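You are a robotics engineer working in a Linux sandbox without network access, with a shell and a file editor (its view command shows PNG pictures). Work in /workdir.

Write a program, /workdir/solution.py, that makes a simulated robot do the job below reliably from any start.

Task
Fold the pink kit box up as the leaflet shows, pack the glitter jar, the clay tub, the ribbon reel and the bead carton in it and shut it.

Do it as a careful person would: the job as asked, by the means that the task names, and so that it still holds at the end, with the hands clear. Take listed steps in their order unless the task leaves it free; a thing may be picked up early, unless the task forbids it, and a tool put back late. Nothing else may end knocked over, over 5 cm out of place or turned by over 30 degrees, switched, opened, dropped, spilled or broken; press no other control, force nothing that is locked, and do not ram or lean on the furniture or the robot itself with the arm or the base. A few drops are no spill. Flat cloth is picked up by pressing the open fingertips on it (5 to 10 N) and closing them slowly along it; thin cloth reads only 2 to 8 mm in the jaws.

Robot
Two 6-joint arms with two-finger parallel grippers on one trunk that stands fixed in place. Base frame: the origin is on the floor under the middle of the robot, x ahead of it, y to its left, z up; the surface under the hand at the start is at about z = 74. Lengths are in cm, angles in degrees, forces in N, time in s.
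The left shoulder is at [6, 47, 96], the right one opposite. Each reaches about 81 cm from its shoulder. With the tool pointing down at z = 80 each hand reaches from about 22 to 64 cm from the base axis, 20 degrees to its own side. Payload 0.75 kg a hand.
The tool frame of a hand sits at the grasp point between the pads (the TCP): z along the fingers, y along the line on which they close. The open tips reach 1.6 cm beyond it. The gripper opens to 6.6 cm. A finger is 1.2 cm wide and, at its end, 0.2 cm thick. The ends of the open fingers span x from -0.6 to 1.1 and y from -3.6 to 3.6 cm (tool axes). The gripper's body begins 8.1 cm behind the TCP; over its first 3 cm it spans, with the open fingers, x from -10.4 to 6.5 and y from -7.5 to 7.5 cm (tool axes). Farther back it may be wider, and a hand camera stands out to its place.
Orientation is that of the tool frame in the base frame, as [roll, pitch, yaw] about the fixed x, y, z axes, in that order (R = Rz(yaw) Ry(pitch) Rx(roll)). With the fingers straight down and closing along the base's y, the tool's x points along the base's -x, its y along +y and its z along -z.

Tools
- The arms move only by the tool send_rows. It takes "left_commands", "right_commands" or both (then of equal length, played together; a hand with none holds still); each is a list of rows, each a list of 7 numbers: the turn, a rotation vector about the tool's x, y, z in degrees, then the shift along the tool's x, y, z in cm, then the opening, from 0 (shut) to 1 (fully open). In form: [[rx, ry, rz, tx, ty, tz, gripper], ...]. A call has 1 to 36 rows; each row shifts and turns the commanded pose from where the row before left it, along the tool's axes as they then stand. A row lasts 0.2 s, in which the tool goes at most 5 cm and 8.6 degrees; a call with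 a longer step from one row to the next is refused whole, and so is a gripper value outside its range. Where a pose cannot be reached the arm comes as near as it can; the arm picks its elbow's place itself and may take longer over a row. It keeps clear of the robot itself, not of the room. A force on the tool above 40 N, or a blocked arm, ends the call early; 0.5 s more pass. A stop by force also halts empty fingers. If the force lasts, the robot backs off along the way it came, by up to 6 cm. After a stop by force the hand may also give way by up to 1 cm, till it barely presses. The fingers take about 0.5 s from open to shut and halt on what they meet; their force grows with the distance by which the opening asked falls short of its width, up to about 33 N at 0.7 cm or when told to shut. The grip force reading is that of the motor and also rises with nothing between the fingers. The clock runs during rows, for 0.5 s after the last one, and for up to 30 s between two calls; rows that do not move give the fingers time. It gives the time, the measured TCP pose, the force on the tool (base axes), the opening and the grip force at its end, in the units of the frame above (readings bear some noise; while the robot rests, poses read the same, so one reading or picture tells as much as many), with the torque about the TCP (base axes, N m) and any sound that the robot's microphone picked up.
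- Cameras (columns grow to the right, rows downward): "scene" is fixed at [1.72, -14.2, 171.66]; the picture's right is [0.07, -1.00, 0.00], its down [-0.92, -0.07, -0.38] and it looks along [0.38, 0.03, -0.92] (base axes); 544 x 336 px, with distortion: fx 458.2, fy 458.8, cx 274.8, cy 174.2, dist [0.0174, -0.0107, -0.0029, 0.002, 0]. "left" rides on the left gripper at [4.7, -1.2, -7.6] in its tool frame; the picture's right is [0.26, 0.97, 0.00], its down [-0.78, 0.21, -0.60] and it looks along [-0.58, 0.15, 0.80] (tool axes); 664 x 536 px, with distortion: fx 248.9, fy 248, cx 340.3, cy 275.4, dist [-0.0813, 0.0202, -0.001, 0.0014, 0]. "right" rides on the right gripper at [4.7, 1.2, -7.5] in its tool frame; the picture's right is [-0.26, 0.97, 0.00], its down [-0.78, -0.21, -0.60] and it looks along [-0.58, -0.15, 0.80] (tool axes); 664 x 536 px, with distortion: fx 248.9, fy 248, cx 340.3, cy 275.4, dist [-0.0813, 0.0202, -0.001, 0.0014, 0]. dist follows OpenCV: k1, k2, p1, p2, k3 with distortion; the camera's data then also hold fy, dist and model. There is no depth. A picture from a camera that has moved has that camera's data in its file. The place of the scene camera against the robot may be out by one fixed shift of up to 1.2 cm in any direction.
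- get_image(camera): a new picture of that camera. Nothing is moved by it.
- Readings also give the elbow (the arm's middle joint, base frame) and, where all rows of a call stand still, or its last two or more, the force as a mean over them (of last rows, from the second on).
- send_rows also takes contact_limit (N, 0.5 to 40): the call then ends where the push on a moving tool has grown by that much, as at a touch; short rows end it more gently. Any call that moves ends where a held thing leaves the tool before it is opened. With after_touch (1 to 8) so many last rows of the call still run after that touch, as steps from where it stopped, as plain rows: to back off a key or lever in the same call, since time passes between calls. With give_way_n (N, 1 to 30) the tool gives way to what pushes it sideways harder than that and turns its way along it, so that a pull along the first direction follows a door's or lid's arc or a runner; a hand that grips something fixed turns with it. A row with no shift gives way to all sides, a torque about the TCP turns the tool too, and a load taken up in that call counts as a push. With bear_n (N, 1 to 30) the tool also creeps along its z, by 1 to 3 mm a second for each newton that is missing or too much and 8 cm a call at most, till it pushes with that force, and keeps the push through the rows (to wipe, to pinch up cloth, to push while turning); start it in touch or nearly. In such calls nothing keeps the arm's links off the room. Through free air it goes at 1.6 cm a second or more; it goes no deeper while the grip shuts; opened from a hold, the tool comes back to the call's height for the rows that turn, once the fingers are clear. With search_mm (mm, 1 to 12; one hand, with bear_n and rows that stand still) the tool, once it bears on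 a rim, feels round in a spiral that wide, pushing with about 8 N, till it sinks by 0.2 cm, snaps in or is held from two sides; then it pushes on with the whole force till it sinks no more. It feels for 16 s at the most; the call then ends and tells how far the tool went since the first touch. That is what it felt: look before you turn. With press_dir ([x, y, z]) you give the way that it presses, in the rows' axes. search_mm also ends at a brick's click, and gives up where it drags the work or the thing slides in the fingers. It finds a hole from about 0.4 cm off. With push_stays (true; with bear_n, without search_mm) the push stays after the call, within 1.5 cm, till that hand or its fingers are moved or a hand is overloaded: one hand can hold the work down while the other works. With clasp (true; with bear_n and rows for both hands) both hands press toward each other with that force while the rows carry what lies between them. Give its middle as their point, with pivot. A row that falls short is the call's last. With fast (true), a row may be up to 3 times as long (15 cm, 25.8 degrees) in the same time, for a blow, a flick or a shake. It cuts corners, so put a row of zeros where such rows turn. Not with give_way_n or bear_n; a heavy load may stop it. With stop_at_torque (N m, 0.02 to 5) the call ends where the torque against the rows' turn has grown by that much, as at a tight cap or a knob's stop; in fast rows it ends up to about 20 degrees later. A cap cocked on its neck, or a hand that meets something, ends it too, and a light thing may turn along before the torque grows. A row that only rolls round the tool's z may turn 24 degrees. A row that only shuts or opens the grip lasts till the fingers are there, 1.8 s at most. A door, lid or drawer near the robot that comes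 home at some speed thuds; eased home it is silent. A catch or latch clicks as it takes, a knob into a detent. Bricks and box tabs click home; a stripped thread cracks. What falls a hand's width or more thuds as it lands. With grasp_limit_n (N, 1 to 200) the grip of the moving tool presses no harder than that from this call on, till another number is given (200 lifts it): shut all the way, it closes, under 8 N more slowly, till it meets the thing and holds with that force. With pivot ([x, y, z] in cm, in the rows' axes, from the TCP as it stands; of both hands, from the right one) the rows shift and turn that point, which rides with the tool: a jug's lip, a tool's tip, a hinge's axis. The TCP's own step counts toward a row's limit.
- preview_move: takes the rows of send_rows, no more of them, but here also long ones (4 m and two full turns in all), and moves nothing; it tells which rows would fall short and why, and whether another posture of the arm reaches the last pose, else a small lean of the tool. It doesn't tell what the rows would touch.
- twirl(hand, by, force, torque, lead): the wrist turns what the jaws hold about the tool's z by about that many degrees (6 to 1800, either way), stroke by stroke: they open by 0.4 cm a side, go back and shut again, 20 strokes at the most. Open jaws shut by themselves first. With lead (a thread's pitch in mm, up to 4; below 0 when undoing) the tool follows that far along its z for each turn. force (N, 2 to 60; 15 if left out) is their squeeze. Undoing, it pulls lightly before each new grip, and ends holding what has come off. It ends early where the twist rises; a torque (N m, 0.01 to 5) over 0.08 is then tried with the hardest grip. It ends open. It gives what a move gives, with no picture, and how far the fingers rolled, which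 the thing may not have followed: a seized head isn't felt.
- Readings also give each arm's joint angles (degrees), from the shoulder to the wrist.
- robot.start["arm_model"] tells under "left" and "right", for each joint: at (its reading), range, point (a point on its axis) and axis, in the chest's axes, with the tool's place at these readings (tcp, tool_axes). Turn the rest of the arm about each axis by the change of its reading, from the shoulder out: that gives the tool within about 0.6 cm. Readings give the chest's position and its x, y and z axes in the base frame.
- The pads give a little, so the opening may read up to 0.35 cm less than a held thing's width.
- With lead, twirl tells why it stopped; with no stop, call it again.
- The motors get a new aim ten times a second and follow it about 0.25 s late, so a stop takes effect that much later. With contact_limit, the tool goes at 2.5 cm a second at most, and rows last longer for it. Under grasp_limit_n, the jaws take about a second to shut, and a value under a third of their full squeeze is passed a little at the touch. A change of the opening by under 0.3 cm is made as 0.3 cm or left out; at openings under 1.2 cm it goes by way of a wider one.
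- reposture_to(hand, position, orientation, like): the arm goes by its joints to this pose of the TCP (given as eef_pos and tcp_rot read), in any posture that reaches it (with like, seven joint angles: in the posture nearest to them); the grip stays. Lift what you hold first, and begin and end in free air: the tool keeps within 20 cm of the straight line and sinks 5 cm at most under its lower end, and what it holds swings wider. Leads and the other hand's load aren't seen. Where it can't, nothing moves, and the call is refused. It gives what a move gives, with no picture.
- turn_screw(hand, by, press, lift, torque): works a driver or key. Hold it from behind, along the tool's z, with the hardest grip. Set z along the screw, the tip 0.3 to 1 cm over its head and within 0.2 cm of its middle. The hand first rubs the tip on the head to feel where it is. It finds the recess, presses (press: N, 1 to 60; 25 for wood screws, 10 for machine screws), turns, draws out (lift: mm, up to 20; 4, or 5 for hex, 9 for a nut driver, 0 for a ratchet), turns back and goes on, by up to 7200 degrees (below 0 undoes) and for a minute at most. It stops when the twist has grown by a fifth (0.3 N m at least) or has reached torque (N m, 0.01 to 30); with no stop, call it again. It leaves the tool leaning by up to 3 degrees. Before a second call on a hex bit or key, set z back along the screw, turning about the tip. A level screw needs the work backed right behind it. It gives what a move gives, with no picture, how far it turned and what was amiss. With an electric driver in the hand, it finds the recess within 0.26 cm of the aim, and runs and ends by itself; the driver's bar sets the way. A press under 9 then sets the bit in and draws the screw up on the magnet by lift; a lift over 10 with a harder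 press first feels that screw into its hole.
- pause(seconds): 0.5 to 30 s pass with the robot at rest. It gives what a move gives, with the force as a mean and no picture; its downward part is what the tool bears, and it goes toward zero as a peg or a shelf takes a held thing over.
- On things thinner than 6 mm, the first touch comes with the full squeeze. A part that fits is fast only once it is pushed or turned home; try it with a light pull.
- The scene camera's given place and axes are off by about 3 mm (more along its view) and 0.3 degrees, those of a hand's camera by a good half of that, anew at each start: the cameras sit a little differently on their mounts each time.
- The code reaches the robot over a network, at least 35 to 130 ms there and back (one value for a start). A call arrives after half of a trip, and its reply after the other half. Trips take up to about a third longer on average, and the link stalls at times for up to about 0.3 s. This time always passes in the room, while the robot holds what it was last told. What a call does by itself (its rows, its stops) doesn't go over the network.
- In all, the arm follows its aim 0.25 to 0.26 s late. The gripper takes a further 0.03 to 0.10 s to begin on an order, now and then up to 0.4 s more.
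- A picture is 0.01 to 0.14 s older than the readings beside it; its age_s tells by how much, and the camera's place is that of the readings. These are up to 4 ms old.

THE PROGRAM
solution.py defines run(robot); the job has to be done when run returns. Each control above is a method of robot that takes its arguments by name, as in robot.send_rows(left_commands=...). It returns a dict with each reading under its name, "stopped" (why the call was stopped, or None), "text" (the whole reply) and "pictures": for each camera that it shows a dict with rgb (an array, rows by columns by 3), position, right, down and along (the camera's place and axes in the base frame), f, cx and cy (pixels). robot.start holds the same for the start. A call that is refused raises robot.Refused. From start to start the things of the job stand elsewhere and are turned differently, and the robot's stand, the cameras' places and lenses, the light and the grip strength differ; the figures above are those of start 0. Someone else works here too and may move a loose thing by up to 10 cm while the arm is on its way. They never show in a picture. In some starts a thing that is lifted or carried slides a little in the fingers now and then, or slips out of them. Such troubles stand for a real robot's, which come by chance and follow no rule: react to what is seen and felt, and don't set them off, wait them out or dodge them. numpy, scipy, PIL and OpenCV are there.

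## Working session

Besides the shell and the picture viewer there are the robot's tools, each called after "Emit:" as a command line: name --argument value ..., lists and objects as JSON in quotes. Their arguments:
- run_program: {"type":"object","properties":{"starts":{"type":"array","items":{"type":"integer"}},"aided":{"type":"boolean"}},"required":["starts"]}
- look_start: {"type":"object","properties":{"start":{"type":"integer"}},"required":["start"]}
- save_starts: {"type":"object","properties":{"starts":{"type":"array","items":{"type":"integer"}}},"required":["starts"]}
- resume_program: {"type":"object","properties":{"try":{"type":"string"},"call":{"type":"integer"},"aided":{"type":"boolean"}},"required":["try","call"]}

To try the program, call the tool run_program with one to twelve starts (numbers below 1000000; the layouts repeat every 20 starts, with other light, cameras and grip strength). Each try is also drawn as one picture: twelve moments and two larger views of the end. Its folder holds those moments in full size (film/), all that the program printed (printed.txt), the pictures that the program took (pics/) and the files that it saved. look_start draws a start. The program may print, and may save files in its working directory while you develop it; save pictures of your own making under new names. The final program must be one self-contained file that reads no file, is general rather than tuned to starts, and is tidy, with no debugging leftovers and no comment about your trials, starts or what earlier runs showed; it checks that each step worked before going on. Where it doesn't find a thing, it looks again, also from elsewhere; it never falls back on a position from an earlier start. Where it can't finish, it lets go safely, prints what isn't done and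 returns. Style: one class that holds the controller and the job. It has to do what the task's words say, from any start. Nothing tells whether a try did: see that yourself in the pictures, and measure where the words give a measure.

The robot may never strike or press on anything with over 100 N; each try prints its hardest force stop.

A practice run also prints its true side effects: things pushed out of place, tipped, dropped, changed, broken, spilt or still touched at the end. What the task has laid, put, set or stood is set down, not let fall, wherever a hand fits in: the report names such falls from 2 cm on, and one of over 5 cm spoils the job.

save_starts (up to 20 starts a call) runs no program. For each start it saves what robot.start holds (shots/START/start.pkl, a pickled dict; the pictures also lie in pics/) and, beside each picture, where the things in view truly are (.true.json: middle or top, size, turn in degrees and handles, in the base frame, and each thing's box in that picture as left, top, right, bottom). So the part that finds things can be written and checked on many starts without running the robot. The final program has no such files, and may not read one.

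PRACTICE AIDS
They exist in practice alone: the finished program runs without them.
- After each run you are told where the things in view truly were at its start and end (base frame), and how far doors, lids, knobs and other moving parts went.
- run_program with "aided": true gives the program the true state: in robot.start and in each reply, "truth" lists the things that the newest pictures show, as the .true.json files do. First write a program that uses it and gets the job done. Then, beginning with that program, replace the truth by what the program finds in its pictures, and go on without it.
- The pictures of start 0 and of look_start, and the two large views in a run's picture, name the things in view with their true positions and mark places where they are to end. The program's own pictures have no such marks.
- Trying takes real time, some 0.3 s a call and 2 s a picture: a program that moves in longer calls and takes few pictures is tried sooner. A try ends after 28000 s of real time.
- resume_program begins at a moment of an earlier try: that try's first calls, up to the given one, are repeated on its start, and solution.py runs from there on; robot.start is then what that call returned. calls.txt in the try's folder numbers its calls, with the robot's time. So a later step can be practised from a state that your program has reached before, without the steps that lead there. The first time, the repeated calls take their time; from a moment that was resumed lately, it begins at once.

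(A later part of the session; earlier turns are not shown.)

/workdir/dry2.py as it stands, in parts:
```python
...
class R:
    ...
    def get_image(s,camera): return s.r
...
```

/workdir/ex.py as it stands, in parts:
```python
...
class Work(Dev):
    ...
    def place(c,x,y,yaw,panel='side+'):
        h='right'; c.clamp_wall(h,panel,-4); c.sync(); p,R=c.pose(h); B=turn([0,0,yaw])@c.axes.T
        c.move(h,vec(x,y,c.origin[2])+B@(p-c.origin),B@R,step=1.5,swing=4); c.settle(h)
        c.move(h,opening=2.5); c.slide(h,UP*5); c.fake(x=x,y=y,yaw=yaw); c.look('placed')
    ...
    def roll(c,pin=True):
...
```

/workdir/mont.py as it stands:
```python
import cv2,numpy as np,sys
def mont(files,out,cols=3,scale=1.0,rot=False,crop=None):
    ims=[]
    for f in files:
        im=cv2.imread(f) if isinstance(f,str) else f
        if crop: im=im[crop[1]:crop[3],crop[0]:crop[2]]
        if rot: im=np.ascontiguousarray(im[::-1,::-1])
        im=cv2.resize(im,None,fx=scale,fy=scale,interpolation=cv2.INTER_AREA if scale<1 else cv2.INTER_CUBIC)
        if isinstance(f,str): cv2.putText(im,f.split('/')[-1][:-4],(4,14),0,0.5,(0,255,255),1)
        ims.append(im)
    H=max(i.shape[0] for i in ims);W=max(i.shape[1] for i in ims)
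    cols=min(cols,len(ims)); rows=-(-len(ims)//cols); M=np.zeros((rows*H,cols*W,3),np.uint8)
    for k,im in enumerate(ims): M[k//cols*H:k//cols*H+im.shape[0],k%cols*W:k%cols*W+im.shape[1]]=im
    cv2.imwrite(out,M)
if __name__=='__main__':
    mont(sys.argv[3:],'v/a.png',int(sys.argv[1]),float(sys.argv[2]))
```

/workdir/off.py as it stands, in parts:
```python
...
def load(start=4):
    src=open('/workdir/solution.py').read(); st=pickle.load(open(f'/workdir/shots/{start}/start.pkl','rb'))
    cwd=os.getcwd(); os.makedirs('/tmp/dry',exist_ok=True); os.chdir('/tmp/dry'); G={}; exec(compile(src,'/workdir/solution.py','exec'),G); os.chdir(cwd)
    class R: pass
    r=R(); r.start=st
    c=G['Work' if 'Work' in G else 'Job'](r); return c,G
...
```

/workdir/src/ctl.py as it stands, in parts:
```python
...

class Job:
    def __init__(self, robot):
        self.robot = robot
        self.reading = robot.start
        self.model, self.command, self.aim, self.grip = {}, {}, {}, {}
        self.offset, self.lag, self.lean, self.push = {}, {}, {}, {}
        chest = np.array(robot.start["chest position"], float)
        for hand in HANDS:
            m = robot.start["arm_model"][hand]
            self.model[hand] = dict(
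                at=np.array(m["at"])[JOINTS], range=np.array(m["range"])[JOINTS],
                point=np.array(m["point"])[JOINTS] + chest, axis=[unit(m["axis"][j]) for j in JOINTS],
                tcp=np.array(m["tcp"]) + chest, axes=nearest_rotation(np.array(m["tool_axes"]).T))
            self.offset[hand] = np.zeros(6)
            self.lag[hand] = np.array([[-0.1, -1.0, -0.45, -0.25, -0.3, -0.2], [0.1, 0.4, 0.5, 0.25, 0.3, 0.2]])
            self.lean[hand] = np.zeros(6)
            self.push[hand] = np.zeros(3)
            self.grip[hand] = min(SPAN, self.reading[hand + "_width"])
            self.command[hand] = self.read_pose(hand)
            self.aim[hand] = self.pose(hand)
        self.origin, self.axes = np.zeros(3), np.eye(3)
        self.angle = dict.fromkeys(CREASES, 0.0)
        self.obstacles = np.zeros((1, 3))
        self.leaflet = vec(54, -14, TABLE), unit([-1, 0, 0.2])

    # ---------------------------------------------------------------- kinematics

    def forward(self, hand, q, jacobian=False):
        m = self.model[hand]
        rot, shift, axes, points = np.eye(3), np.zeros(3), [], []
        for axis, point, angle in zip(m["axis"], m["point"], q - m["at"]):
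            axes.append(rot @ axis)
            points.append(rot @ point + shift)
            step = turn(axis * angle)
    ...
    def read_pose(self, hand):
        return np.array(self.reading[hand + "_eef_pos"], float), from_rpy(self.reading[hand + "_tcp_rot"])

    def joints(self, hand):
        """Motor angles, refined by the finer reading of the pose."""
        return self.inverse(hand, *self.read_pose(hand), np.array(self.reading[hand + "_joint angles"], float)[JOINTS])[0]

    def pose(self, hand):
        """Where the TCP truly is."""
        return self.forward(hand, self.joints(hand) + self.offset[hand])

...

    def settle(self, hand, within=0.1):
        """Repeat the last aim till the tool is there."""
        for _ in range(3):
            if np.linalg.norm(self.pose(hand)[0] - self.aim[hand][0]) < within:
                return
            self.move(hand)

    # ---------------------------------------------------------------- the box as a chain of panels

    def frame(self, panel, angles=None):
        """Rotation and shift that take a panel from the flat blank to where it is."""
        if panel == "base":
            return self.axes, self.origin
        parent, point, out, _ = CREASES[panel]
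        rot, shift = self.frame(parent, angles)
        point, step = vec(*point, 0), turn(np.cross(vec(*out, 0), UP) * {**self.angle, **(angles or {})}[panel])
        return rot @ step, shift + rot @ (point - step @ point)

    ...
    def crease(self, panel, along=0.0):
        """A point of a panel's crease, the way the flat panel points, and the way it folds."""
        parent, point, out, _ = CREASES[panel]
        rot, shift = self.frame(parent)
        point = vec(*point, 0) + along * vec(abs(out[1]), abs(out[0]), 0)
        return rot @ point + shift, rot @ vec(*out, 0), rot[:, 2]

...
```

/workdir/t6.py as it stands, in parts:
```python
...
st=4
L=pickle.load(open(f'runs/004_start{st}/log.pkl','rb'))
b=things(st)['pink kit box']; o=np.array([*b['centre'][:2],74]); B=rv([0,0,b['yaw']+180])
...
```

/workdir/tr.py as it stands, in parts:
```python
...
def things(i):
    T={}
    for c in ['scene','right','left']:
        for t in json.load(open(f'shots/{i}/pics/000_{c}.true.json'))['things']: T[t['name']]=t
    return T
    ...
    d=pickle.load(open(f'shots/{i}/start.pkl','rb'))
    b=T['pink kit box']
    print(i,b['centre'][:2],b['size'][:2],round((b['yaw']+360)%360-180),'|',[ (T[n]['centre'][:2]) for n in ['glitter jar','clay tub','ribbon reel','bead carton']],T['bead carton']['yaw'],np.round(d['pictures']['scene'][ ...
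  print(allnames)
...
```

```bash
mkdir -p /workdir/new && cd /workdir/new && cat > a_head.py <<'E'
"""Fold the pink kit box, pack the four goods in it and shut it."""
from itertools import product

import cv2
import numpy as np
from scipy.ndimage import map_coordinates
from scipy.optimize import least_squares
from scipy.spatial import cKDTree

HANDS = ("left", "right")
JOINTS = [0, 1, 3, 4, 5, 6]
TABLE = 74.0
BOARD = TABLE + 0.9
TIP = 1.6             # finger ends beyond the TCP
SPAN = 6.6            # full opening
STIFFNESS = np.array([0.9, 5.2, 4.4, 0.25, 0.85, 0.2])   # N m per degree
STAND = (18.0, 83.4)  # front and top of the plate that the arms stand on
UP = np.array([0.0, 0.0, 1.0])

# The gripper as blocks (middle, half size) in tool axes, about the middle between the finger ends.
BODY = np.array([[(0, 0, -10.4), (3.3, 7.5, 0.7)], [(5.5, 0, -9.4), (1.0, 3.3, 1.1)],
                 [(-7.5, 0, -13.2), (4.0, 3.0, 1.8)], [(0, 0, -16.5), (3.5, 3.8, 5.5)]])
FINGER = np.array([[(0, 0.45, -1), (1.0, 0.35, 1)], [(0, 0.95, -3), (1.8, 0.7, 1)],
                   [(0, 1.5, -5), (2.5, 1.1, 1)], [(0, 1.6, -7.9), (2.7, 1.1, 1.9)]])
GRID = np.array(list(product((-1, 0, 1), (-1, -0.5, 0, 0.5, 1), (-1, 1))))

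# The blank, flat, about the middle of its base: x across it, y toward the front wall, z = 0 inside the card.
HALF = 0.15           # half the card's thickness
CREASES = {           # panel: parent, a point of its crease, the way it points when flat, its length
    "side+": ("base", (8.65, 0), (1, 0), 4.51), "side-": ("base", (-8.65, 0), (-1, 0), 4.51),
    "front ear+": ("side+", (10.96, 7.35), (0, 1), 5.96), "front ear-": ("side-", (-10.96, 7.35), (0, 1), 5.96),
    "back ear+": ("side+", (10.96, -7.35), (0, -1), 5.18), "back ear-": ("side-", (-10.96, -7.35), (0, -1), 5.18),
    "front": ("base", (0, 7.65), (0, 1), 4.51), "top": ("front", (0, 12.16), (0, 1), 0.69),
    "inner": ("top", (0, 12.85), (0, 1), 4.4), "back": ("base", (0, -7.65), (0, -1), 4.49),
    "lid": ("back", (0, -12.14), (0, -1), 14.26), "flap": ("lid", (0, -26.4), (0, -1), 3.72),
    "wing+": ("lid", (8.2, -20.5), (1, 0), 3.7), "wing-": ("lid", (-8.2, -20.5), (-1, 0), 3.7)}
OUTLINES = {          # clockwise, for x > 0
    "base": [(8.65, 7.65), (8.65, -7.65)],
    "side": [(8.65, 7.35), (13.16, 7.35), (13.16, -7.35), (8.65, -7.35)],
    "front ear": [(8.95, 7.35), (8.95, 13.31), (11.97, 13.31), (12.97, 11.29), (12.97, 7.35)],
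    "back ear": [(12.97, -7.35), (12.97, -10.52), (11.96, -12.53), (8.95, -12.53), (8.95, -7.35)],
    "front": [(8.8, 12.16), (8.8, 7.65)],
    "top": [(8.38, 12.85), (8.38, 12.16)],
    "inner": [(3.15, 17.25), (3.15, 17.56), (6.45, 17.56), (6.45, 17.25), (8.1, 17.25), (8.38, 12.85)],
    "back": [(8.65, -7.65), (8.65, -12.14)],
    "lid": [(8.2, -12.14), (8.2, -26.4)],
    "wing": [(8.2, -12.72), (9.57, -13.29), (10.66, -14.54), (11.9, -16.78), (11.9, -24.34), (8.2, -25.8)],
    "flap": [(7.72, -26.4), (6.58, -30.12)]}
PANELS = ["base", *CREASES]
CELL, CORNER = 0.05, np.array([-14.0, -31.0])   # raster of the flat blank

GOODS = {             # length, width, height, hue of the top in degrees, grip in N
    "ribbon reel": (4.7, 4.7, 2.1, 277, 8), "clay tub": (4.4, 4.4, 3.1, 125, 8),
    "bead carton": (5.0, 3.6, 2.2, 215, 6), "glitter jar": (3.4, 3.4, 3.3, 42, 8)}


def vec(*values):
    return np.array(values, float)


def unit(v):
    v = np.asarray(v, float)
    return v / np.linalg.norm(v, axis=-1, keepdims=True)


def cs(angle):
    """Cosine and sine of an angle in degrees."""
    return vec(np.cos(np.radians(angle)), np.sin(np.radians(angle)))


def turn(v):
    """Rotation matrix of a rotation vector in degrees."""
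    return cv2.Rodrigues(np.radians(np.asarray(v, float)))[0]


def turn_of(matrix):
    """Rotation vector, in degrees, of a rotation matrix."""
    skew = vec(matrix[2, 1] - matrix[1, 2], matrix[0, 2] - matrix[2, 0], matrix[1, 0] - matrix[0, 1]) / 2
    sine, cosine = np.linalg.norm(skew), (np.trace(matrix) - 1) / 2
    if sine < 1e-4:
        return np.degrees(skew if cosine > 0 else cv2.Rodrigues(matrix)[0].ravel())
    return np.degrees(np.arctan2(sine, cosine)) * skew / sine


def from_rpy(angles):
    return turn([0, 0, angles[2]]) @ turn([0, angles[1], 0]) @ turn([angles[0], 0, 0])


def nearest_rotation(matrix):
    u, _, v = np.linalg.svd(matrix)
    return u @ v


def tool_axes(along, closing):
    z = unit(along)
    y = unit(np.asarray(closing, float) - z * np.dot(closing, z))
    return np.c_[np.cross(y, z), y, z]


DOWN = tool_axes([0, 0, -1], [0, 1, 0])


def blocks(opening):
    finger = FINGER + [[(0, opening / 2, 0), (0, 0, 0)]]
    return np.r_[BODY, finger, finger * [[(1, -1, 1), (1, 1, 1)]]]


def hull(pos, rot, opening):
    """Points on the surface of a gripper."""
    parts = blocks(opening)
    return (parts[:, :1] + parts[:, 1:] * GRID + (0, 0, TIP)).reshape(-1, 3) @ rot.T + pos


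def gap(points, pos, rot, opening):
    """Distance from a gripper to the nearest of some points."""
    parts = blocks(opening)
    out = abs(((points - pos) @ rot - (0, 0, TIP))[:, None] - parts[:, 0]) - parts[:, 1]
    return (np.linalg.norm(np.maximum(out, 0), axis=2) + np.minimum(out.max(2), 0)).min()


def outline(panel):
    """The corners of a panel of the flat blank, clockwise."""
    right = np.array(OUTLINES[panel.rstrip("+-")], float)
    left = right[::-1] * (-1, 1)
    return {"+": right, "-": left}.get(panel[-1], np.r_[right, left])


def blank_raster():
    """Which panel, counted from 1, covers each cell of the flat blank."""
    raster = np.zeros((1000, 560), np.uint8)
    for number, panel in enumerate(PANELS, 1):
        cv2.fillPoly(raster, [np.round((outline(panel) - CORNER) / CELL).astype(np.int32)], number)
    return raster


RASTER = blank_raster()


def panel_at(points):
    cell = np.clip((points[..., :2] - CORNER) / CELL + 0.5, 0, (559, 999)).astype(int)
    return RASTER[cell[..., 1], cell[..., 0]]


def rim(panel):
    """Points along a panel's edges, the edges' directions, and which of them are cut rather than creased."""
    corners, points, ways = np.c_[outline(panel), np.zeros(len(outline(panel)))], [], []
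    for a, b in zip(corners, np.roll(corners, -1, 0)):
        length = np.linalg.norm(b - a)
        for s in np.linspace(0.3, length - 0.3, int(length / 0.3)) if length > 1.2 else []:
            points.append(a + (b - a) * s / length)
            ways.append((b - a) / length)
    points, ways = np.array(points), np.array(ways)
    return points, ways, panel_at(points + 0.1 * np.cross(UP, ways)) == 0


RIMS = {panel: rim(panel) for panel in PANELS}
MESH = np.array(list(product(np.arange(-12.6, 13, 1.2), np.arange(-29.6, 17.5, 1.2), [0])))
FACES = {panel: MESH[panel_at(MESH) == number] for number, panel in enumerate(PANELS, 1)}


def project(view, points):
    """Pixels (column, row) of some points; far outside the picture for points that it cannot show."""
    local = (points - view["pos"]) @ view["rot"]
    depth = np.maximum(local[..., 2], 1e-3)
    x, y = local[..., 0] / depth, local[..., 1] / depth
    r2 = x * x + y * y
    k1, k2, p1, p2, k3 = view["dist"]
    radial = 1 + r2 * (k1 + r2 * (k2 + r2 * k3))
    pixels = np.stack([x * radial + 2 * p1 * x * y + p2 * (r2 + 2 * x * x),
                       y * radial + 2 * p2 * x * y + p1 * (r2 + 2 * y * y)], -1) * view["focal"] + view["middle"]
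    return np.where((r2 < 4)[..., None], pixels, -99.0)


def rays(view, pixels):
    """Directions, in the base frame, of some pixels."""
    lens = vec([view["focal"][0], 0, view["middle"][0]], [0, view["focal"][1], view["middle"][1]], [0, 0, 1])
    flat = cv2.undistortPoints(np.asarray(pixels, float).reshape(-1, 1, 2), lens, view["dist"]).reshape(-1, 2)
    return np.c_[flat, np.ones(len(flat))] @ view["rot"].T


def on_level(view, pixels, height):
    """Where the rays of some pixels meet a level plane."""
    ways = rays(view, pixels)
    return view["pos"] + ways * ((height - view["pos"][2]) / np.minimum(ways[:, 2:], -1e-3))


def sample(image, pixels, outside=np.nan):
    return map_coordinates(image, [pixels[..., 1], pixels[..., 0]], order=1, cval=outside)


class Unfinished(Exception):
    """A step of the job could not be done."""


E
cat > c_see.py <<'E'

    # ---------------------------------------------------------------- the box as a chain of panels

    def frame(self, panel, angles=None):
        """Rotation and shift that take a panel from the flat blank to where it is."""
        if panel == "base":
            return self.axes, self.origin
        parent, point, out, _ = CREASES[panel]
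        rot, shift = self.frame(parent, angles)
        angle = (angles or {}).get(panel, self.angle[panel])
        point, step = vec(*point, 0), turn(vec(out[1], -out[0], 0) * angle)
        return rot @ step, shift + rot @ (point - step @ point)

    def spot(self, panel, x, y, z=0.0, angles=None):
        rot, shift = self.frame(panel, angles)
        return rot @ vec(x, y, z) + shift

    def crease(self, panel, along=0.0):
        """A point of a panel's crease, the way the flat panel points, and the way it folds."""
        parent, point, out, _ = CREASES[panel]
        rot, shift = self.frame(parent)
        point = vec(*point, 0) + along * vec(abs(out[1]), abs(out[0]), 0)
        return rot @ point + shift, rot @ vec(*out, 0), rot[:, 2]

    def card(self, panels=PANELS, angles=None, edges=False):
        """Points spread over some panels, or along their edges."""
        frames = [self.frame(panel, angles) for panel in panels]
        return np.vstack([(RIMS[panel][0][::3] if edges else FACES[panel]) @ rot.T + shift
                          for panel, (rot, shift) in zip(panels, frames)])

    def where(self):
        return vec(*self.origin[:2], turn_of(self.axes)[2])

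    def put(self, place):
        """Take the box to stand at (x, y, yaw)."""
        self.origin, self.axes = vec(place[0], place[1], TABLE + HALF), turn([0, 0, place[2]])

    def depth(self, eye, ways, angles=None):
        """How far along each ray the nearest card lies."""
        nearest = np.full(len(ways), np.inf)
        for number, panel in enumerate(PANELS, 1):
            rot, shift = self.frame(panel, angles)
            start, way = (eye - shift) @ rot, ways @ rot
            reach = (np.sign(start[2]) * HALF - start[2]) / (way[:, 2] + 1e-12)
            hit = (reach > 0) & (reach < nearest) & (panel_at(start + reach[:, None] * way) == number)
            nearest[hit] = reach[hit]
        return nearest

    # ---------------------------------------------------------------- pictures

    def camera_pose(self, view, offset=None, mount=None):
        """The true place and axes of a hand's camera when it took a picture."""
        hand = view["camera"]
        mount = self.mount[hand] if mount is None else mount
        pos, rot = self.forward(hand, view["joints"] + (self.offset[hand] if offset is None else offset))
        return pos + rot @ (view["seat"][0] + mount[:3]), rot @ turn(mount[3:]) @ view["seat"][1]

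    def view_of(self, camera, picture):
        """A picture, white balanced, with its maps of pink card and its camera's pose."""
        rgb = cv2.GaussianBlur(picture["rgb"].astype(np.float32), (0, 0), 0.7) + 1
        if camera not in self.white:
            pixels = rgb[::4, ::4].reshape(-1, 3)
            pixels = pixels[(pixels[:, 1] > 70) & (pixels.max(1) < 245)]
            tints = pixels / pixels[:, 1:2]
            white = np.median(tints, 0)
            for _ in range(4):
                off = np.linalg.norm(tints - white, axis=1)
                white = np.median(tints[off <= np.quantile(off, 0.4)], 0)
            self.white[camera] = white.astype(np.float32)
        rgb = rgb / self.white[camera]
        red, green, blue = rgb.transpose(2, 0, 1)
        pink = red - green - 0.8 * np.maximum(green - blue, 0) - np.maximum(blue - red, 0)
        light = rgb.mean(2)
        lit = light > 62
        view = dict(camera=camera, rgb=rgb, pink=pink, light=light,
                    vote=np.where(pink > 0.17 * light + 6, 1.0, -1.0 * lit),
                    pos=np.array(picture["position"], float),
                    rot=nearest_rotation(np.c_[picture["right"], picture["down"], picture["along"]]),
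                    focal=vec(picture["f"], picture.get("fy", picture["f"])), middle=vec(picture["cx"], picture["cy"]),
                    dist=np.array(picture.get("dist", np.zeros(5)), float))
        if camera in HANDS:
            pos, rot = self.read_pose(camera)
            view.update(joints=self.joints(camera), seat=((view["pos"] - pos) @ rot, rot.T @ view["rot"]))
            self.seat[camera] = view["seat"]
            view["pos"], view["rot"] = self.camera_pose(view)
        return view

    def snap(self, camera):
        return self.view_of(camera, self.robot.get_image(camera=camera)["pictures"][camera])

    # ---------------------------------------------------------------- finding and following the box

    def search(self, views, reach, swing):
        """Shift and turn the box to where most of it falls on pink."""
        for step in (1.5, 0.5):
            points = self.card()[::2] - self.origin
            shifts, yaws = np.arange(-reach, reach + 0.01, step), np.arange(-swing, swing + 0.01, step * 3)
            shifts = np.array(list(product(shifts, shifts, [0])))
            scores = np.array([sum(sample(view["vote"], project(view, points @ turn(UP * yaw).T + self.origin + shifts[:, None]), 0)
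                                   .sum(1) for view in views) for yaw in yaws])
            scores = scores - 0.2 * np.linalg.norm(shifts, axis=1) - 0.05 * abs(yaws)[:, None]
            k, i = np.unravel_index(scores.argmax(), scores.shape)
            self.put(self.where() + (*shifts[i, :2], yaws[k]))
            reach, swing = 1.5, 4.5

    def scan(self, views, panel, low, high):
        """Set a crease to the angle at which the box covers the most pink and the least else."""
        angles, scores = np.arange(low, high + 0.1, 3.0), 0
        for view in views:
            pixels = np.argwhere(view["vote"][::5, ::5] != 0)[:, ::-1] * 5
            ways, votes = rays(view, pixels), view["vote"][pixels[:, 1], pixels[:, 0]]
            near = np.linalg.norm(np.cross(unit(ways), self.crease(panel)[0] - view["pos"]), axis=1) < (27 if panel == "back" else 17)
            scores = scores + np.array([votes[near][np.isfinite(self.depth(view["pos"], ways[near], {panel: a}))].sum()
                                        for a in angles])
        self.angle[panel] = angles[np.argmax(scores - 0.15 * abs(angles - self.angle[panel]))]

    def edges(self, view, reach):
        """Edges of the card that a view should show: points, panels, normals per pixel, and the pixels by which they miss."""
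        parts = []
        for number, panel in enumerate(PANELS):
            rot, shift = self.frame(panel)
            points, ways, cut = RIMS[panel]
            facing = np.sign((view["pos"] - shift) @ rot[:, 2])
            parts.append(((points + UP * facing * HALF) @ rot.T + shift, ways @ rot.T, np.cross(UP, ways) @ rot.T,
                          np.outer(cut, -2 * HALF * facing * rot[:, 2]), np.full(len(cut), number)))
        points, ways, outward, thickness, panels = (np.concatenate(part) for part in zip(*parts))
        sight = points - view["pos"]
        pixel = np.linalg.norm(sight, axis=1, keepdims=True) / view["focal"][0]
        normal = unit(np.cross(ways, sight))
        normal *= np.sign((normal * outward).sum(1, keepdims=True))
        hidden = self.depth(view["pos"], sight - 0.1 * outward) < 1 - 0.5 / np.linalg.norm(sight, axis=1)
        inside, outside = (self.depth(view["pos"], sight + normal * pixel * k) for k in (-3, 3.5))
        strip = (thickness * normal).sum(1) / pixel[:, 0] > 1.5
        keep = ~hidden & np.isfinite(inside) & (np.isinf(outside) | strip & (outside > 1))
        points, panels, normal, pixel, open_ = points[keep], panels[keep], normal[keep], pixel[keep], np.isinf(outside[keep])
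        steps = np.arange(-reach - 5, reach + 5.01, 0.5)
        line = project(view, points[:, None] + (normal * pixel)[:, None] * steps[:, None])
        pink, light = sample(view["pink"], line), sample(view["light"], line)
        lit = np.fmax(light[:, 16:-4], light[:, 20:]) > 62
        fall = np.nan_to_num((pink[:, 8:-12] - pink[:, 12:-8]) / (np.fmax(light[:, 6:-14], 80))) * lit
        fall *= (pink[:, 6:-14] > 0.15 * light[:, 6:-14]) & ((pink[:, 16:-4] < 0.17 * light[:, 16:-4] + 6) | ~open_[:, None])
        best = np.clip((fall * (1 - 0.3 * abs(steps[10:-10]) / reach)).argmax(1), 1, fall.shape[1] - 2)
        before, peak, after = (fall[np.arange(len(best)), best + k] for k in (-1, 0, 1))
        miss = steps[10:-10][best] + 0.25 * (before - after) / np.minimum(before - 2 * peak + after, -1e-6)
        miss[(peak < 0.09) | (peak < before) | (peak < after)] = np.nan
        shown = lit[:, lit.shape[1] // 2] & (light[:, light.shape[1] // 2 - 6] > 45)
        keep = shown | np.isfinite(miss)
        return points[keep], panels[keep], (normal / pixel)[keep], miss[keep]

    def fit(self, views, shift, hinges, wobble=(0.12, 0.25), reaches=(10, 6, 4, 3)):
        """Adjust the box's place, its creases and the cameras to the edges seen; the numbers say how loose each is.

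        Gives the share of the expected edges that match, their count, and the covariance of all that was adjusted.
        """
        count = len(CREASES)
        loose = np.r_[shift, shift, 3 * shift, [hinges.get(panel, 0.01) for panel in CREASES],
                      np.tile(np.repeat(wobble, 3), len(views))]
        moved = np.zeros(len(loose))
        for reach in reaches:
            rows, misses = [], []
            for k, view in enumerate(views):
                points, panels, normals, miss = self.edges(view, reach)
                row = np.zeros((len(points), len(loose)))
                row[:, :2], row[:, 2] = normals[:, :2], np.radians(np.cross(points - self.origin, normals)[:, 2])
                for j, panel in enumerate(CREASES):
                    pivot, out, up = self.crease(panel)
                    row[:, 3 + j] = np.radians(np.cross(points - pivot, normals) @ np.cross(out, up)) * self.carries[j, panels]
                row[:, 3 + count + 6 * k:][:, :6] = -np.c_[normals, np.radians(np.cross(points - view["pos"], normals))]
                rows.append(row)
                misses.append(miss)
            rows, misses = np.vstack(rows), np.concatenate(misses)
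            expected, found = len(misses), np.isfinite(misses)
            rows, misses, step = rows[found], misses[found], np.zeros(len(loose))
            for scale in (reach / 2, reach / 3, reach / 4, reach / 5):
                weights = 1 / (1 + ((misses - rows @ step) / scale) ** 2) / (reach / 3) ** 2
                covariance = np.linalg.inv(rows.T * weights @ rows + np.diag(loose ** -2))
                step = covariance @ (rows.T @ (weights * misses) - moved / loose ** 2)
            moved += step
            self.put(self.where() + step[:3])
            for panel, change in zip(CREASES, step[3:]):
                self.angle[panel] += change
            for view, change in zip(views, step[3 + count:].reshape(-1, 6)):
                view["pos"], view["rot"] = view["pos"] + change[:3], turn(change[3:]) @ view["rot"]
        matched = (abs(misses - rows @ step) < 1.5).sum()
        return matched / max(expected, 1), matched, covariance
E
python3 - <<'E'
s=open('/workdir/src/ctl.py').read()
core=s[s.index('class Job:'):s.index('    # ---------------------------------------------------------------- the box as a chain')].rstrip()+'\n'
core=core.replace("""        self.obstacles = np.zeros((1, 3))
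""","""        self.carries = np.array([[self.hangs_on(panel, crease) for panel in PANELS] for crease in CREASES])
        self.white, self.seat, self.mount = {}, {}, {hand: np.zeros(6) for hand in HANDS}
        self.obstacles = np.zeros((1, 3))
""").replace("    # ---------------------------------------------------------------- kinematics","""    def hangs_on(self, panel, crease):
        return panel == crease or panel != "base" and self.hangs_on(CREASES[panel][0], crease)

    # ---------------------------------------------------------------- kinematics""")
open('b_core.py','w').write(core)
E
cd /workdir; cat > vt.py <<'E'
import pickle,sys,time,numpy as np,cv2
from tr import things
from mont import mont
np.set_printoptions(precision=2,suppress=True,linewidth=200)
import glob
src=''.join(open(f).read() for f in sorted(glob.glob('/workdir/new/[a-e]_*.py')))
open('/tmp/joined.py','w').write(src); exec(compile(src,'/tmp/joined.py','exec'))
class Rb: pass
def job(i):
    r=Rb(); r.start=pickle.load(open(f'/workdir/shots/{i%20}/start.pkl','rb')); return Job(r)
def true(i):
    b=things(i)['pink kit box']; return vec(*b['centre'][:2],(b['yaw']+360)%360-180)
def draw(J,v,z=2):
    im=cv2.resize(np.clip(v['rgb'],0,255).astype(np.uint8)[:,:,::-1],None,fx=z,fy=z,interpolation=cv2.INTER_CUBIC)
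    P,pn,n,m=J.edges(v,3)
    for p,k in zip(project(v,P),m): cv2.circle(im,tuple(((p+.5)*z-.5).round().astype(int).tolist()),1+(z>1),(0,200,0) if abs(k)<1.5 else (255,0,0) if np.isnan(k) else (0,255,255),-1)
    return im if v['camera']=='scene' else im[::-1,::-1].copy()
E
cat > t7.py <<'E'
from vt import *
ims=[]
for i in range(20):
    J=job(i); t=time.time(); V={c:J.view_of(c,p) for c,p in J.reading['pictures'].items()}
    J.put((38,-16,0)); J.search([V['right'],V['scene']],15,54); a=J.where()-true(i)
    out=[]
    for c in ('right','scene','left'):
        J.put(true(i)+a); J.search([V[c]],4.5,9); q=J.fit([V[c]],1e-3,{},(3,5) if c!='scene' else (1,1),(16,10,6,4,3,3)); out.append('%s %.2f %d'%(c[0],*q[:2]))
        if c=='right' or i in(12,14,18) and c=='scene': ims.append(draw(J,V[c],1))
    print(i,a,out,J.white['right'],J.white['left'],'%.1fs'%(time.time()-t))
mont([ims[k] for k in (0,5,10,12,13,15,16,21)],'v/a.png',4,.58)
E
python3 t7.py
```

```text
0 [0.4 0.  2. ] ['r 0.90 369', 's 0.66 283', 'l 0.99 117'] [1.03 1.   0.96] [1.   1.   0.97] 1.6s
1 [ 0.2  0.7 -0.5] ['r 0.93 395', 's 0.72 300', 'l 0.98 89'] [0.99 1.   1.08] [0.96 1.   1.11] 1.3s
2 [-0.2 -2.1  1. ] ['r 0.91 380', 's 0.70 334', 'l 0.94 144'] [0.97 1.   1.05] [0.97 1.   1.05] 1.3s
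3 [0.6 0.8 1.5] ['r 0.78 250', 's 0.53 199', 'l 0.96 125'] [1.04 1.   1.  ] [1.   1.   1.02] 1.4s
4 [-0.5 -0.1  3. ] ['r 0.89 369', 's 0.67 302', 'l 0.94 154'] [1.02 1.   1.04] [1.07 1.   1.02] 1.3s
5 [0.1 0.1 0.5] ['r 0.96 311', 's 0.69 283', 'l 0.97 99'] [0.99 1.   1.09] [1.03 1.   1.07] 1.3s
6 [0.  0.2 0.5] ['r 0.92 306', 's 0.56 247', 'l 0.74 163'] [1.02 1.   1.07] [1.02 1.   1.08] 1.3s
7 [-0.1 -1.8  4. ] ['r 0.87 346', 's 0.60 203', 'l 0.00 0'] [0.98 1.   1.05] [0.95 1.   1.05] 1.3s
8 [ 0.7 -1.7 -2. ] ['r 0.96 380', 's 0.60 279', 'l 0.96 170'] [1.   1.   1.02] [1.   1.   1.01] 1.3s
9 [0.1 1.2 3. ] ['r 0.90 300', 's 0.56 219', 'l 0.96 145'] [1.   1.   1.04] [1.01 1.   1.04] 1.2s
10 [-0.2 -0.1 -1. ] ['r 0.92 332', 's 0.75 312', 'l 0.94 117'] [0.98 1.   1.06] [0.94 1.   1.07] 1.3s
11 [0.4 0.9 1. ] ['r 0.92 403', 's 0.61 255', 'l 0.99 77'] [1.03 1.   1.06] [0.98 1.   1.07] 1.3s
12 [ 0.8 -0.3 -1.5] ['r 0.89 295', 's 0.20 96', 'l 1.00 87'] [1.05 1.   1.03] [1.05 1.   0.99] 1.4s
13 [0.3 0.7 1. ] ['r 0.90 353', 's 0.67 307', 'l 0.89 89'] [0.96 1.   1.05] [1.   1.   1.04] 1.3s
14 [ 1.1 -0.8 -3.5] ['r 0.89 366', 's 0.55 254', 'l 0.97 143'] [0.99 1.   1.05] [0.99 1.   1.03] 1.4s
15 [ 1.7 -0.8  0. ] ['r 0.92 375', 's 0.67 308', 'l 0.96 161'] [0.94 1.   1.08] [1.01 1.   1.04] 1.3s
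16 [-0.3  0.3 -4. ] ['r 0.91 406', 's 0.66 287', 'l 0.98 138'] [1.   1.   1.04] [0.98 1.   1.04] 1.3s
17 [0.8 1.3 2. ] ['r 0.88 350', 's 0.64 287', 'l 0.95 161'] [1.09 1.   0.98] [0.95 1.   1.04] 1.2s
18 [ 0.7 -0.8  4.5] ['r 0.82 341', 's 0.42 127', 'l 0.96 160'] [1.03 1.   1.03] [1.04 1.   1.02] 1.2s
19 [-0.6 -0.6 -0.5] ['r 0.83 282', 's 0.55 223', 'l 0.98 104'] [1.03 1.   0.99] [1.05 1.   0.98] 1.3s
```

View /workdir/v/a.png

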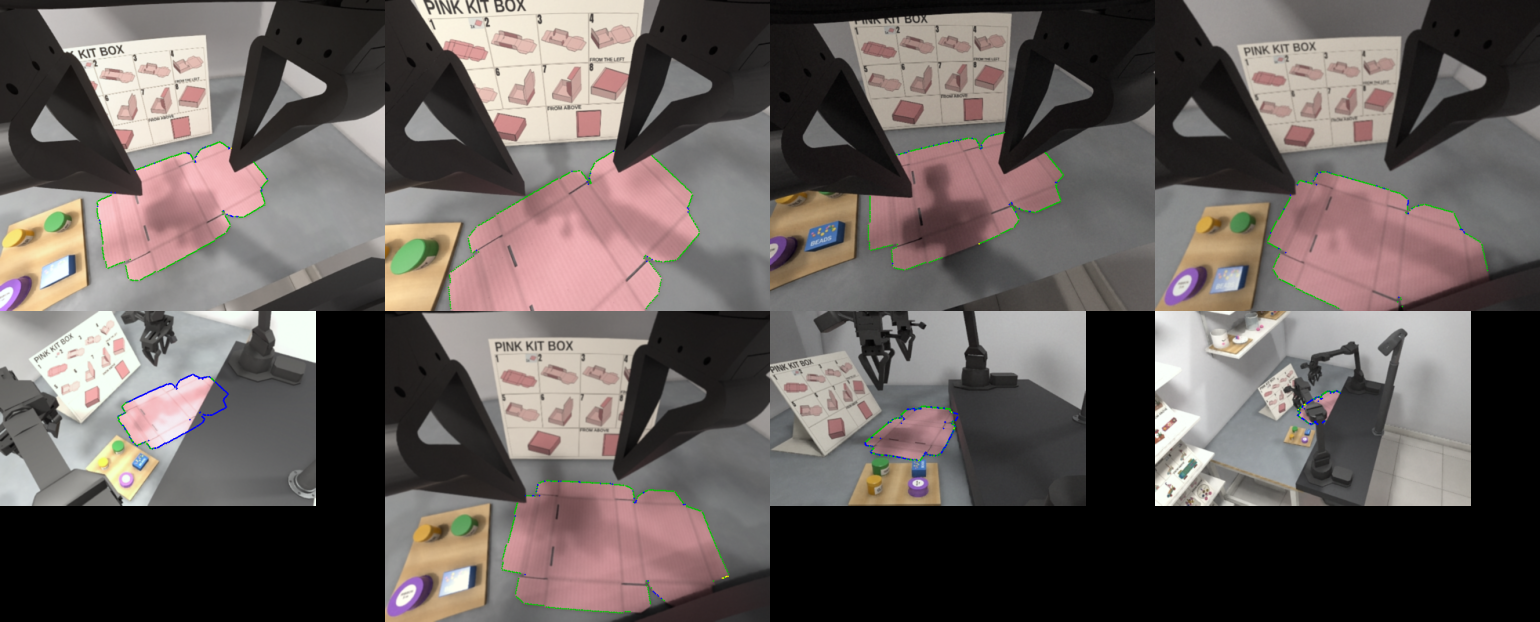

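```bash
cd /workdir; sed -i 's/vote=np.where(pink > 0.17 \* light + 6, 1.0, -1.0 \* lit)/vote=np.where(pink > tinge(light), 1.0, -1.0 * lit)/; s/fall \*= (pink\[:, 6:-14\] > 0.15 \* light\[:, 6:-14\]) \& ((pink\[:, 16:-4\] < 0.17 \* light\[:, 16:-4\] + 6) | ~open_\[:, None\])/card = pink > tinge(light)\n        fall *= card[:, 6:-14] \& ~(card[:, 16:-4] \& open_[:, None])/; s/(np.fmax(light\[:, 6:-14\], 80))/np.clip(light[:, 6:-14], 80, 130)/' new/c_see.py
python3 - <<'E'
s=open('/workdir/new/a_head.py').read()
s=s.replace('''class Unfinished''','''def tinge(light):
    """How much redder than green a pixel of that brightness has to be to count as card."""
    return 5 + 0.15 * np.minimum(light, 130)


class Unfinished''')
open('/workdir/new/a_head.py','w').write(s)
E
cat >> new/c_see.py <<'E'

    # ---------------------------------------------------------------- calibration on the flat blank

    def sighting(self, view):
        """A hand camera's pose against the flat blank, with its weights; None if the picture does not tell."""
        place = self.where()
        self.search([view], 4.5, 9)
        share, count, covariance = self.fit([view], 1e-3, {}, (3, 5), (16, 10, 6, 4, 3, 3))
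        spread = 4 * covariance[-6:, -6:] + np.diag(np.repeat([0.05, 0.12], 3) ** 2)
        view.update(against=((view["pos"] - self.origin) @ self.axes, self.axes.T @ view["rot"]),
                    weights=np.linalg.cholesky(np.linalg.inv(spread)).T)
        self.put(place)
        return view if share > 0.6 and count > 90 else None

    def adjust(self, views):
        """Find the joint offsets, the cameras' seats and the blank's place that agree with the sightings; gives their misfits."""
        def misfits(x):
            self.put(x[:3])
            rows = []
            for view in views:
                own = x[3:].reshape(2, 12)[HANDS.index(view["camera"])]
                pos, rot = self.camera_pose(view, own[:6], own[6:])
                rows.append(view["weights"] @ np.r_[self.origin + self.axes @ view["against"][0] - pos,
                                                    turn_of(self.axes @ view["against"][1] @ rot.T)])
            return np.array(rows)

        loose = np.tile(np.repeat([1.5, 1.5, 0.1, 0.15], 3), 2)
        first = np.r_[self.where(), *(np.r_[self.offset[hand], self.mount[hand]] for hand in HANDS)]
        best = least_squares(lambda x: np.r_[misfits(x).ravel(), x[3:] / loose], first, loss="soft_l1", f_scale=2.0).x
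        for hand, own in zip(HANDS, best[3:].reshape(2, 12)):
            self.offset[hand], self.mount[hand] = own[:6], own[6:]
            self.aim[hand] = self.pose(hand)
        return np.sqrt((misfits(best) ** 2).mean(1))
E
cat > t8.py <<'E'
from vt import *
rng=np.random.default_rng(0)
for st in (4,2,15):
    L=pickle.load(open(f'runs/004_start{st}/log.pkl','rb')); J=job(st); J.put(true(st)); S={'left':[],'right':[]}
    for c in HANDS: J.view_of(c,J.reading['pictures'][c])
    for l in L:
        if l[1]=='scene': continue
        J.reading=l[3]; v=J.sighting(J.view_of(l[1],l[2]))
        if v:
            for k in ('rgb','pink','light','vote'): del v[k]
            S[l[1]].append(v)
    t=time.time(); m=J.adjust(S['left']+S['right']); print(st,len(S['left']),len(S['right']),'misfit',np.median(m).round(2),m.max().round(2),'box err',J.where()-true(st),'%.1fs'%(time.time()-t))
    for h in HANDS: print('  ',h,J.offset[h],J.mount[h])
    full={h:[J.forward(h,v['joints']+J.offset[h]) for v in S[h]] for h in HANDS}; o,A=J.origin,J.axes
    for n in (4,7):
      for rep in range(2):
        J.offset={h:np.zeros(6) for h in HANDS}; J.mount={h:np.zeros(6) for h in HANDS}
        J.adjust([S[h][i] for h in HANDS for i in rng.choice(len(S[h]),n,replace=False)])
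        for h in HANDS:
            E=np.array([np.r_[(p-J.origin)@J.axes-(f[0]-o)@A,turn_of(J.axes.T@R@(A.T@f[1]).T)] for v,f in zip(S[h],full[h]) for p,R in [J.forward(h,v['joints']+J.offset[h])]])
            print('     n',n,h,'rms vs full',np.sqrt((E**2).mean(0)),end='')
        print()
E
python3 t8.py
```

```text
4 28 28 misfit 0.37 1.23 box err [-0.13 -0.19  0.17] 2.0s
   left [ 0.2  -0.53  0.41  0.26 -0.57  0.6 ] [-0.17  0.04 -0.05 -0.03  0.05 -0.01]
   right [ 0.32 -0.24  0.33 -1.31  0.04  0.73] [-0.01  0.05 -0.05  0.05  0.11 -0.  ]
     n 4 left rms vs full [0.11 0.07 0.09 0.08 0.04 0.16]     n 4 right rms vs full [0.04 0.03 0.02 0.04 0.04 0.02]
     n 4 left rms vs full [0.04 0.03 0.09 0.04 0.04 0.06]     n 4 right rms vs full [0.02 0.02 0.05 0.08 0.07 0.06]
     n 7 left rms vs full [0.06 0.04 0.03 0.01 0.06 0.1 ]     n 7 right rms vs full [0.02 0.03 0.04 0.03 0.04 0.03]
     n 7 left rms vs full [0.01 0.02 0.03 0.02 0.06 0.04]     n 7 right rms vs full [0.03 0.03 0.04 0.02 0.02 0.04]
2 24 28 misfit 0.46 1.68 box err [0.28 0.49 0.77] 4.0s
   left [-2.01 -0.4   0.9   2.13  1.85  3.73] [-0.07 -0.03 -0.09 -0.01  0.02 -0.01]
   right [ 0.8  -0.31  0.25  0.43 -2.79  0.55] [ 0.2   0.07 -0.18 -0.04 -0.02 -0.  ]
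     n 4 left rms vs full [0.01 0.01 0.09 0.08 0.04 0.03]     n 4 right rms vs full [0.14 0.04 0.13 0.08 0.04 0.08]
     n 4 left rms vs full [0.02 0.02 0.08 0.12 0.39 0.05]     n 4 right rms vs full [0.07 0.03 0.05 0.11 0.13 0.05]
     n 7 left rms vs full [0.01 0.1  0.01 0.03 0.05 0.03]     n 7 right rms vs full [0.03 0.03 0.12 0.03 0.11 0.06]
     n 7 left rms vs full [0.03 0.01 0.1  0.04 0.09 0.02]     n 7 right rms vs full [0.02 0.02 0.08 0.03 0.04 0.02]
15 28 28 misfit 0.54 1.88 box err [ 0.18  0.26 -0.14] 3.0s
   left [-0.67 -0.52  0.77  0.87  0.24  1.21] [ 0.29 -0.05 -0.36 -0.02 -0.08 -0.01]
   right [-0.99 -0.59  0.29  3.66 -0.9   0.3 ] [ 0.09 -0.02 -0.03 -0.1   0.29  0.01]
     n 4 left rms vs full [0.18 0.23 0.11 0.04 0.09 0.06]     n 4 right rms vs full [0.11 0.02 0.01 0.09 0.1  0.04]
     n 4 left rms vs full [0.03 0.24 0.18 0.13 0.11 0.08]     n 4 right rms vs full [0.1  0.06 0.11 0.3  0.37 0.05]
     n 7 left rms vs full [0.09 0.15 0.21 0.15 0.02 0.04]     n 7 right rms vs full [0.03 0.02 0.02 0.11 0.13 0.04]
     n 7 left rms vs full [0.06 0.12 0.21 0.03 0.04 0.08]     n 7 right rms vs full [0.09 0.01 0.04 0.08 0.02 0.02]
```

```bash
cd /workdir; cat > t9.py <<'E'
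from vt import *
ims=[]; VV={}
for i in range(20):
    J=job(i); V={c:J.view_of(c,p) for c,p in J.reading['pictures'].items()}; J.put(true(i))
    J.fit([V['right']],1e-3,{},(3,5),(30,24,16,10,6,4,3,3)); v=V['right']
    xs=np.arange(75,20,-.2); ys=np.arange(30,-50,-.2); P=np.stack(np.broadcast_arrays(xs[:,None],ys[None],74.),-1); px=project(v,P).astype(np.float32)
    im=cv2.remap(np.clip(v['rgb'],0,255).astype(np.uint8),px[...,0],px[...,1],1)[:,:,::-1].copy()
    for x in (50,60): cv2.line(im,(0,(75-x)*5),(12,(75-x)*5),(0,0,255))
    cv2.putText(im,str(i),(5,24),0,.8,(0,255,255),2); ims.append(im)
    T=things(i); print(i,[(n,t['centre'],t['size'],t['yaw'],t['tilt']) for n,t in T.items() if 'leaflet' in n or 'instr' in n],end=';')
mont(ims,'v/a.png',5,.78)
E
python3 t9.py
```

```text
0 [];1 [('leaflet', [62.7, -14.5, 87.3], [42.0, 19.3, 26.5], -96.0, 0)];2 [];3 [];4 [];5 [];6 [];7 [];8 [];9 [];10 [];11 [];12 [];13 [];14 [];15 [];16 [];17 [];18 [];19 [];
```

View /workdir/v/a.png

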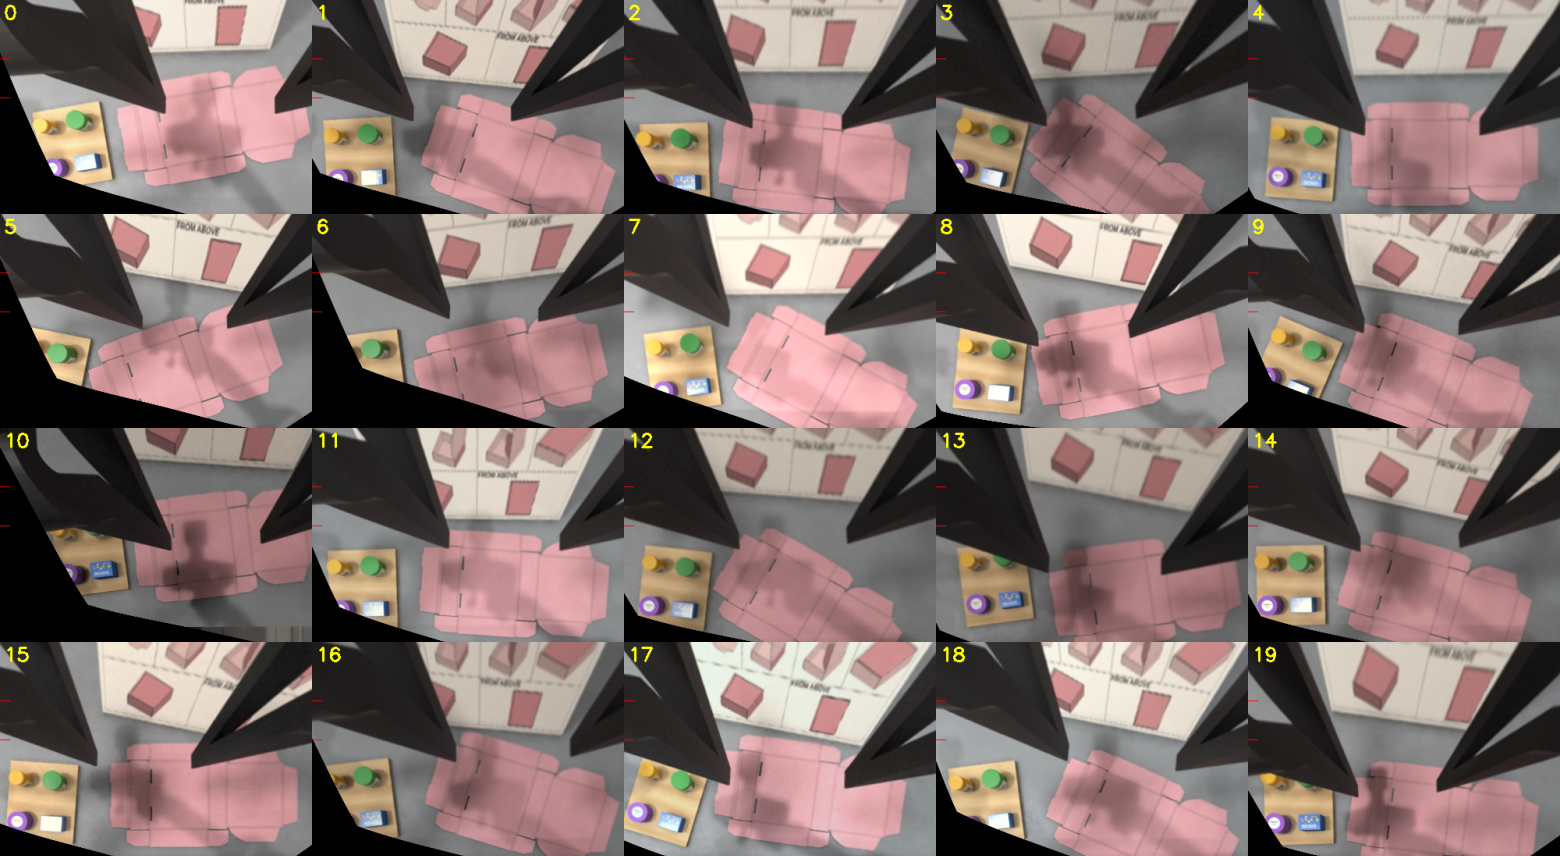

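```bash
cd /workdir; cat > t10.py <<'E'
from vt import *
import json
ims=[]; ST={}
for i in range(20):
    J=job(i)
    for c in ('left',):
        v=J.view_of(c,J.reading['pictures'][c]); hsv=cv2.cvtColor(v['rgb']/255,cv2.COLOR_RGB2HSV)
        for t in json.load(open(f'shots/{i}/pics/000_{c}.true.json'))['things']:
            k=[k for k in t if k not in('name','centre','size','yaw','tilt','foot_top_z')]
            if t['name'] in GOODS or 'board' in t['name']:
                l,tp,r,b=[int(x) for x in t[k[0]]]; w=hsv[max(tp,0):b,max(l,0):r].reshape(-1,3)
                if 'board' in t['name']:
                    w=w[(abs(w[:,0]-35)<20)&(w[:,1]>.15)&(w[:,2]>.3)]; ims.append(np.clip(v['rgb'],0,255).astype(np.uint8)[max(tp-15,0):b+10,max(l-10,0):r+10][::-1,::-1,::-1])
                else:
                    w=w[(abs(w[:,0]-GOODS[t['name']][3])<30)&(w[:,2]>.25)&(w[:,1]>(.58 if 'jar' in t['name'] else .3))]
                if len(w)>20: ST.setdefault(t['name'],[]).append(np.r_[np.quantile(w[:,0],[.1,.5,.9]),np.quantile(w[:,1],[.1,.5,.9]),np.median(w[:,2])])
for n,a in ST.items(): a=np.array(a); print(n,len(a),'\n min',a.min(0),'\n max',a.max(0))
mont(ims,'v/a.png',7,.9)
E
python3 t10.py
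```

```text
Traceback (most recent call last):
  File "/workdir/t10.py", line 11, in <module>
    l,tp,r,b=[int(x) for x in t[k[0]]]; w=hsv[max(tp,0):b,max(l,0):r].reshape(-1,3)
                                ~^^^
IndexError: list index out of range
```

View /workdir/v/a.png

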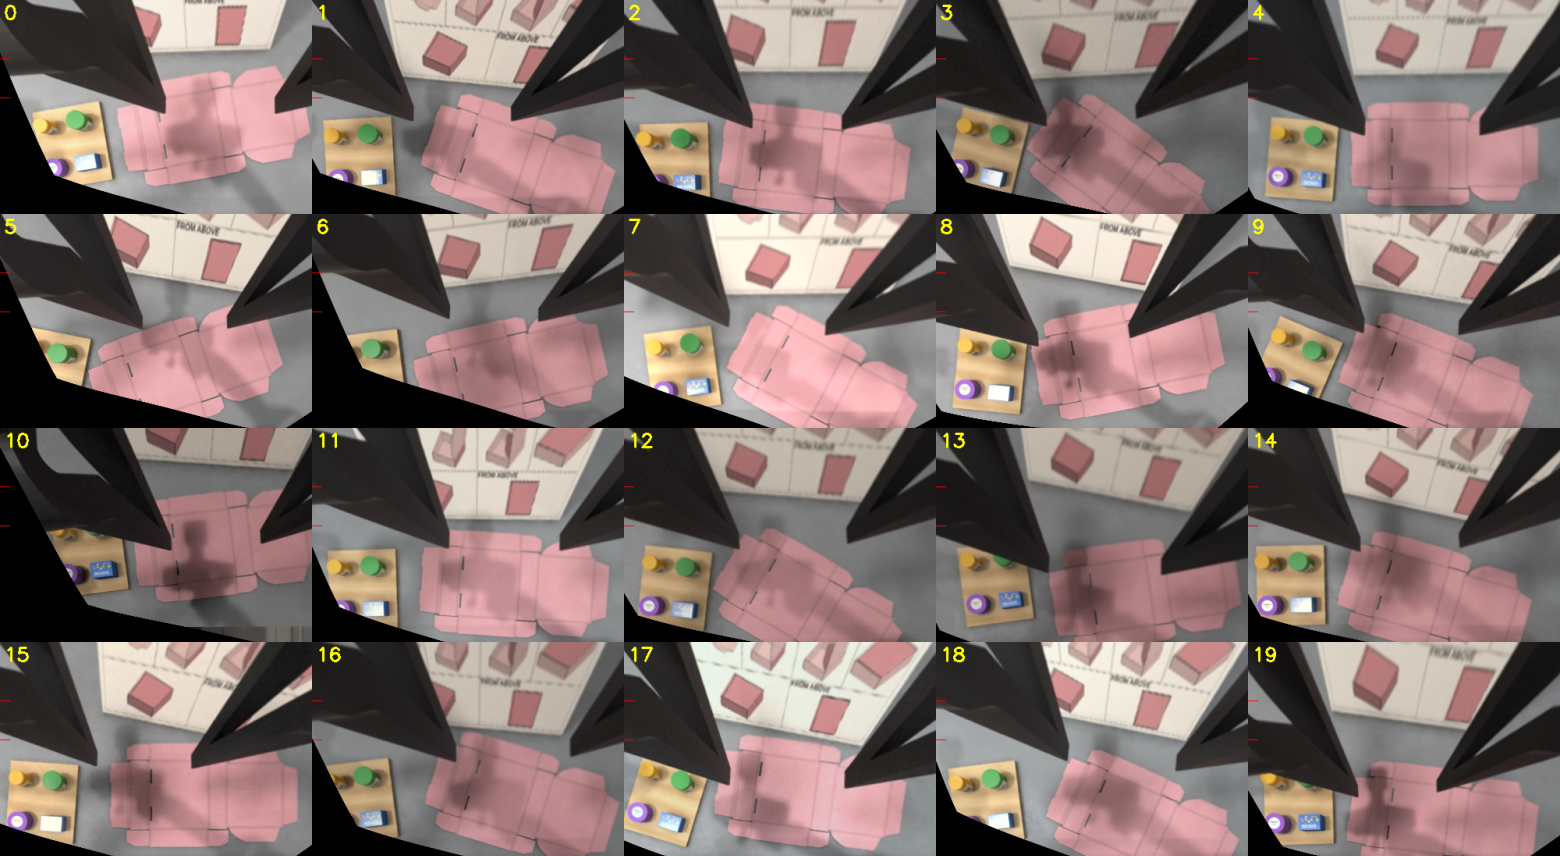

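```bash
cd /workdir; python3 -c "
import json; d=json.load(open('shots/4/pics/000_left.true.json')); print({k:(v if k!='things' else '') for k,v in d.items()})" | cut -c1-700
```

```text
{'time_s': 0.0, 'things': ''}
```

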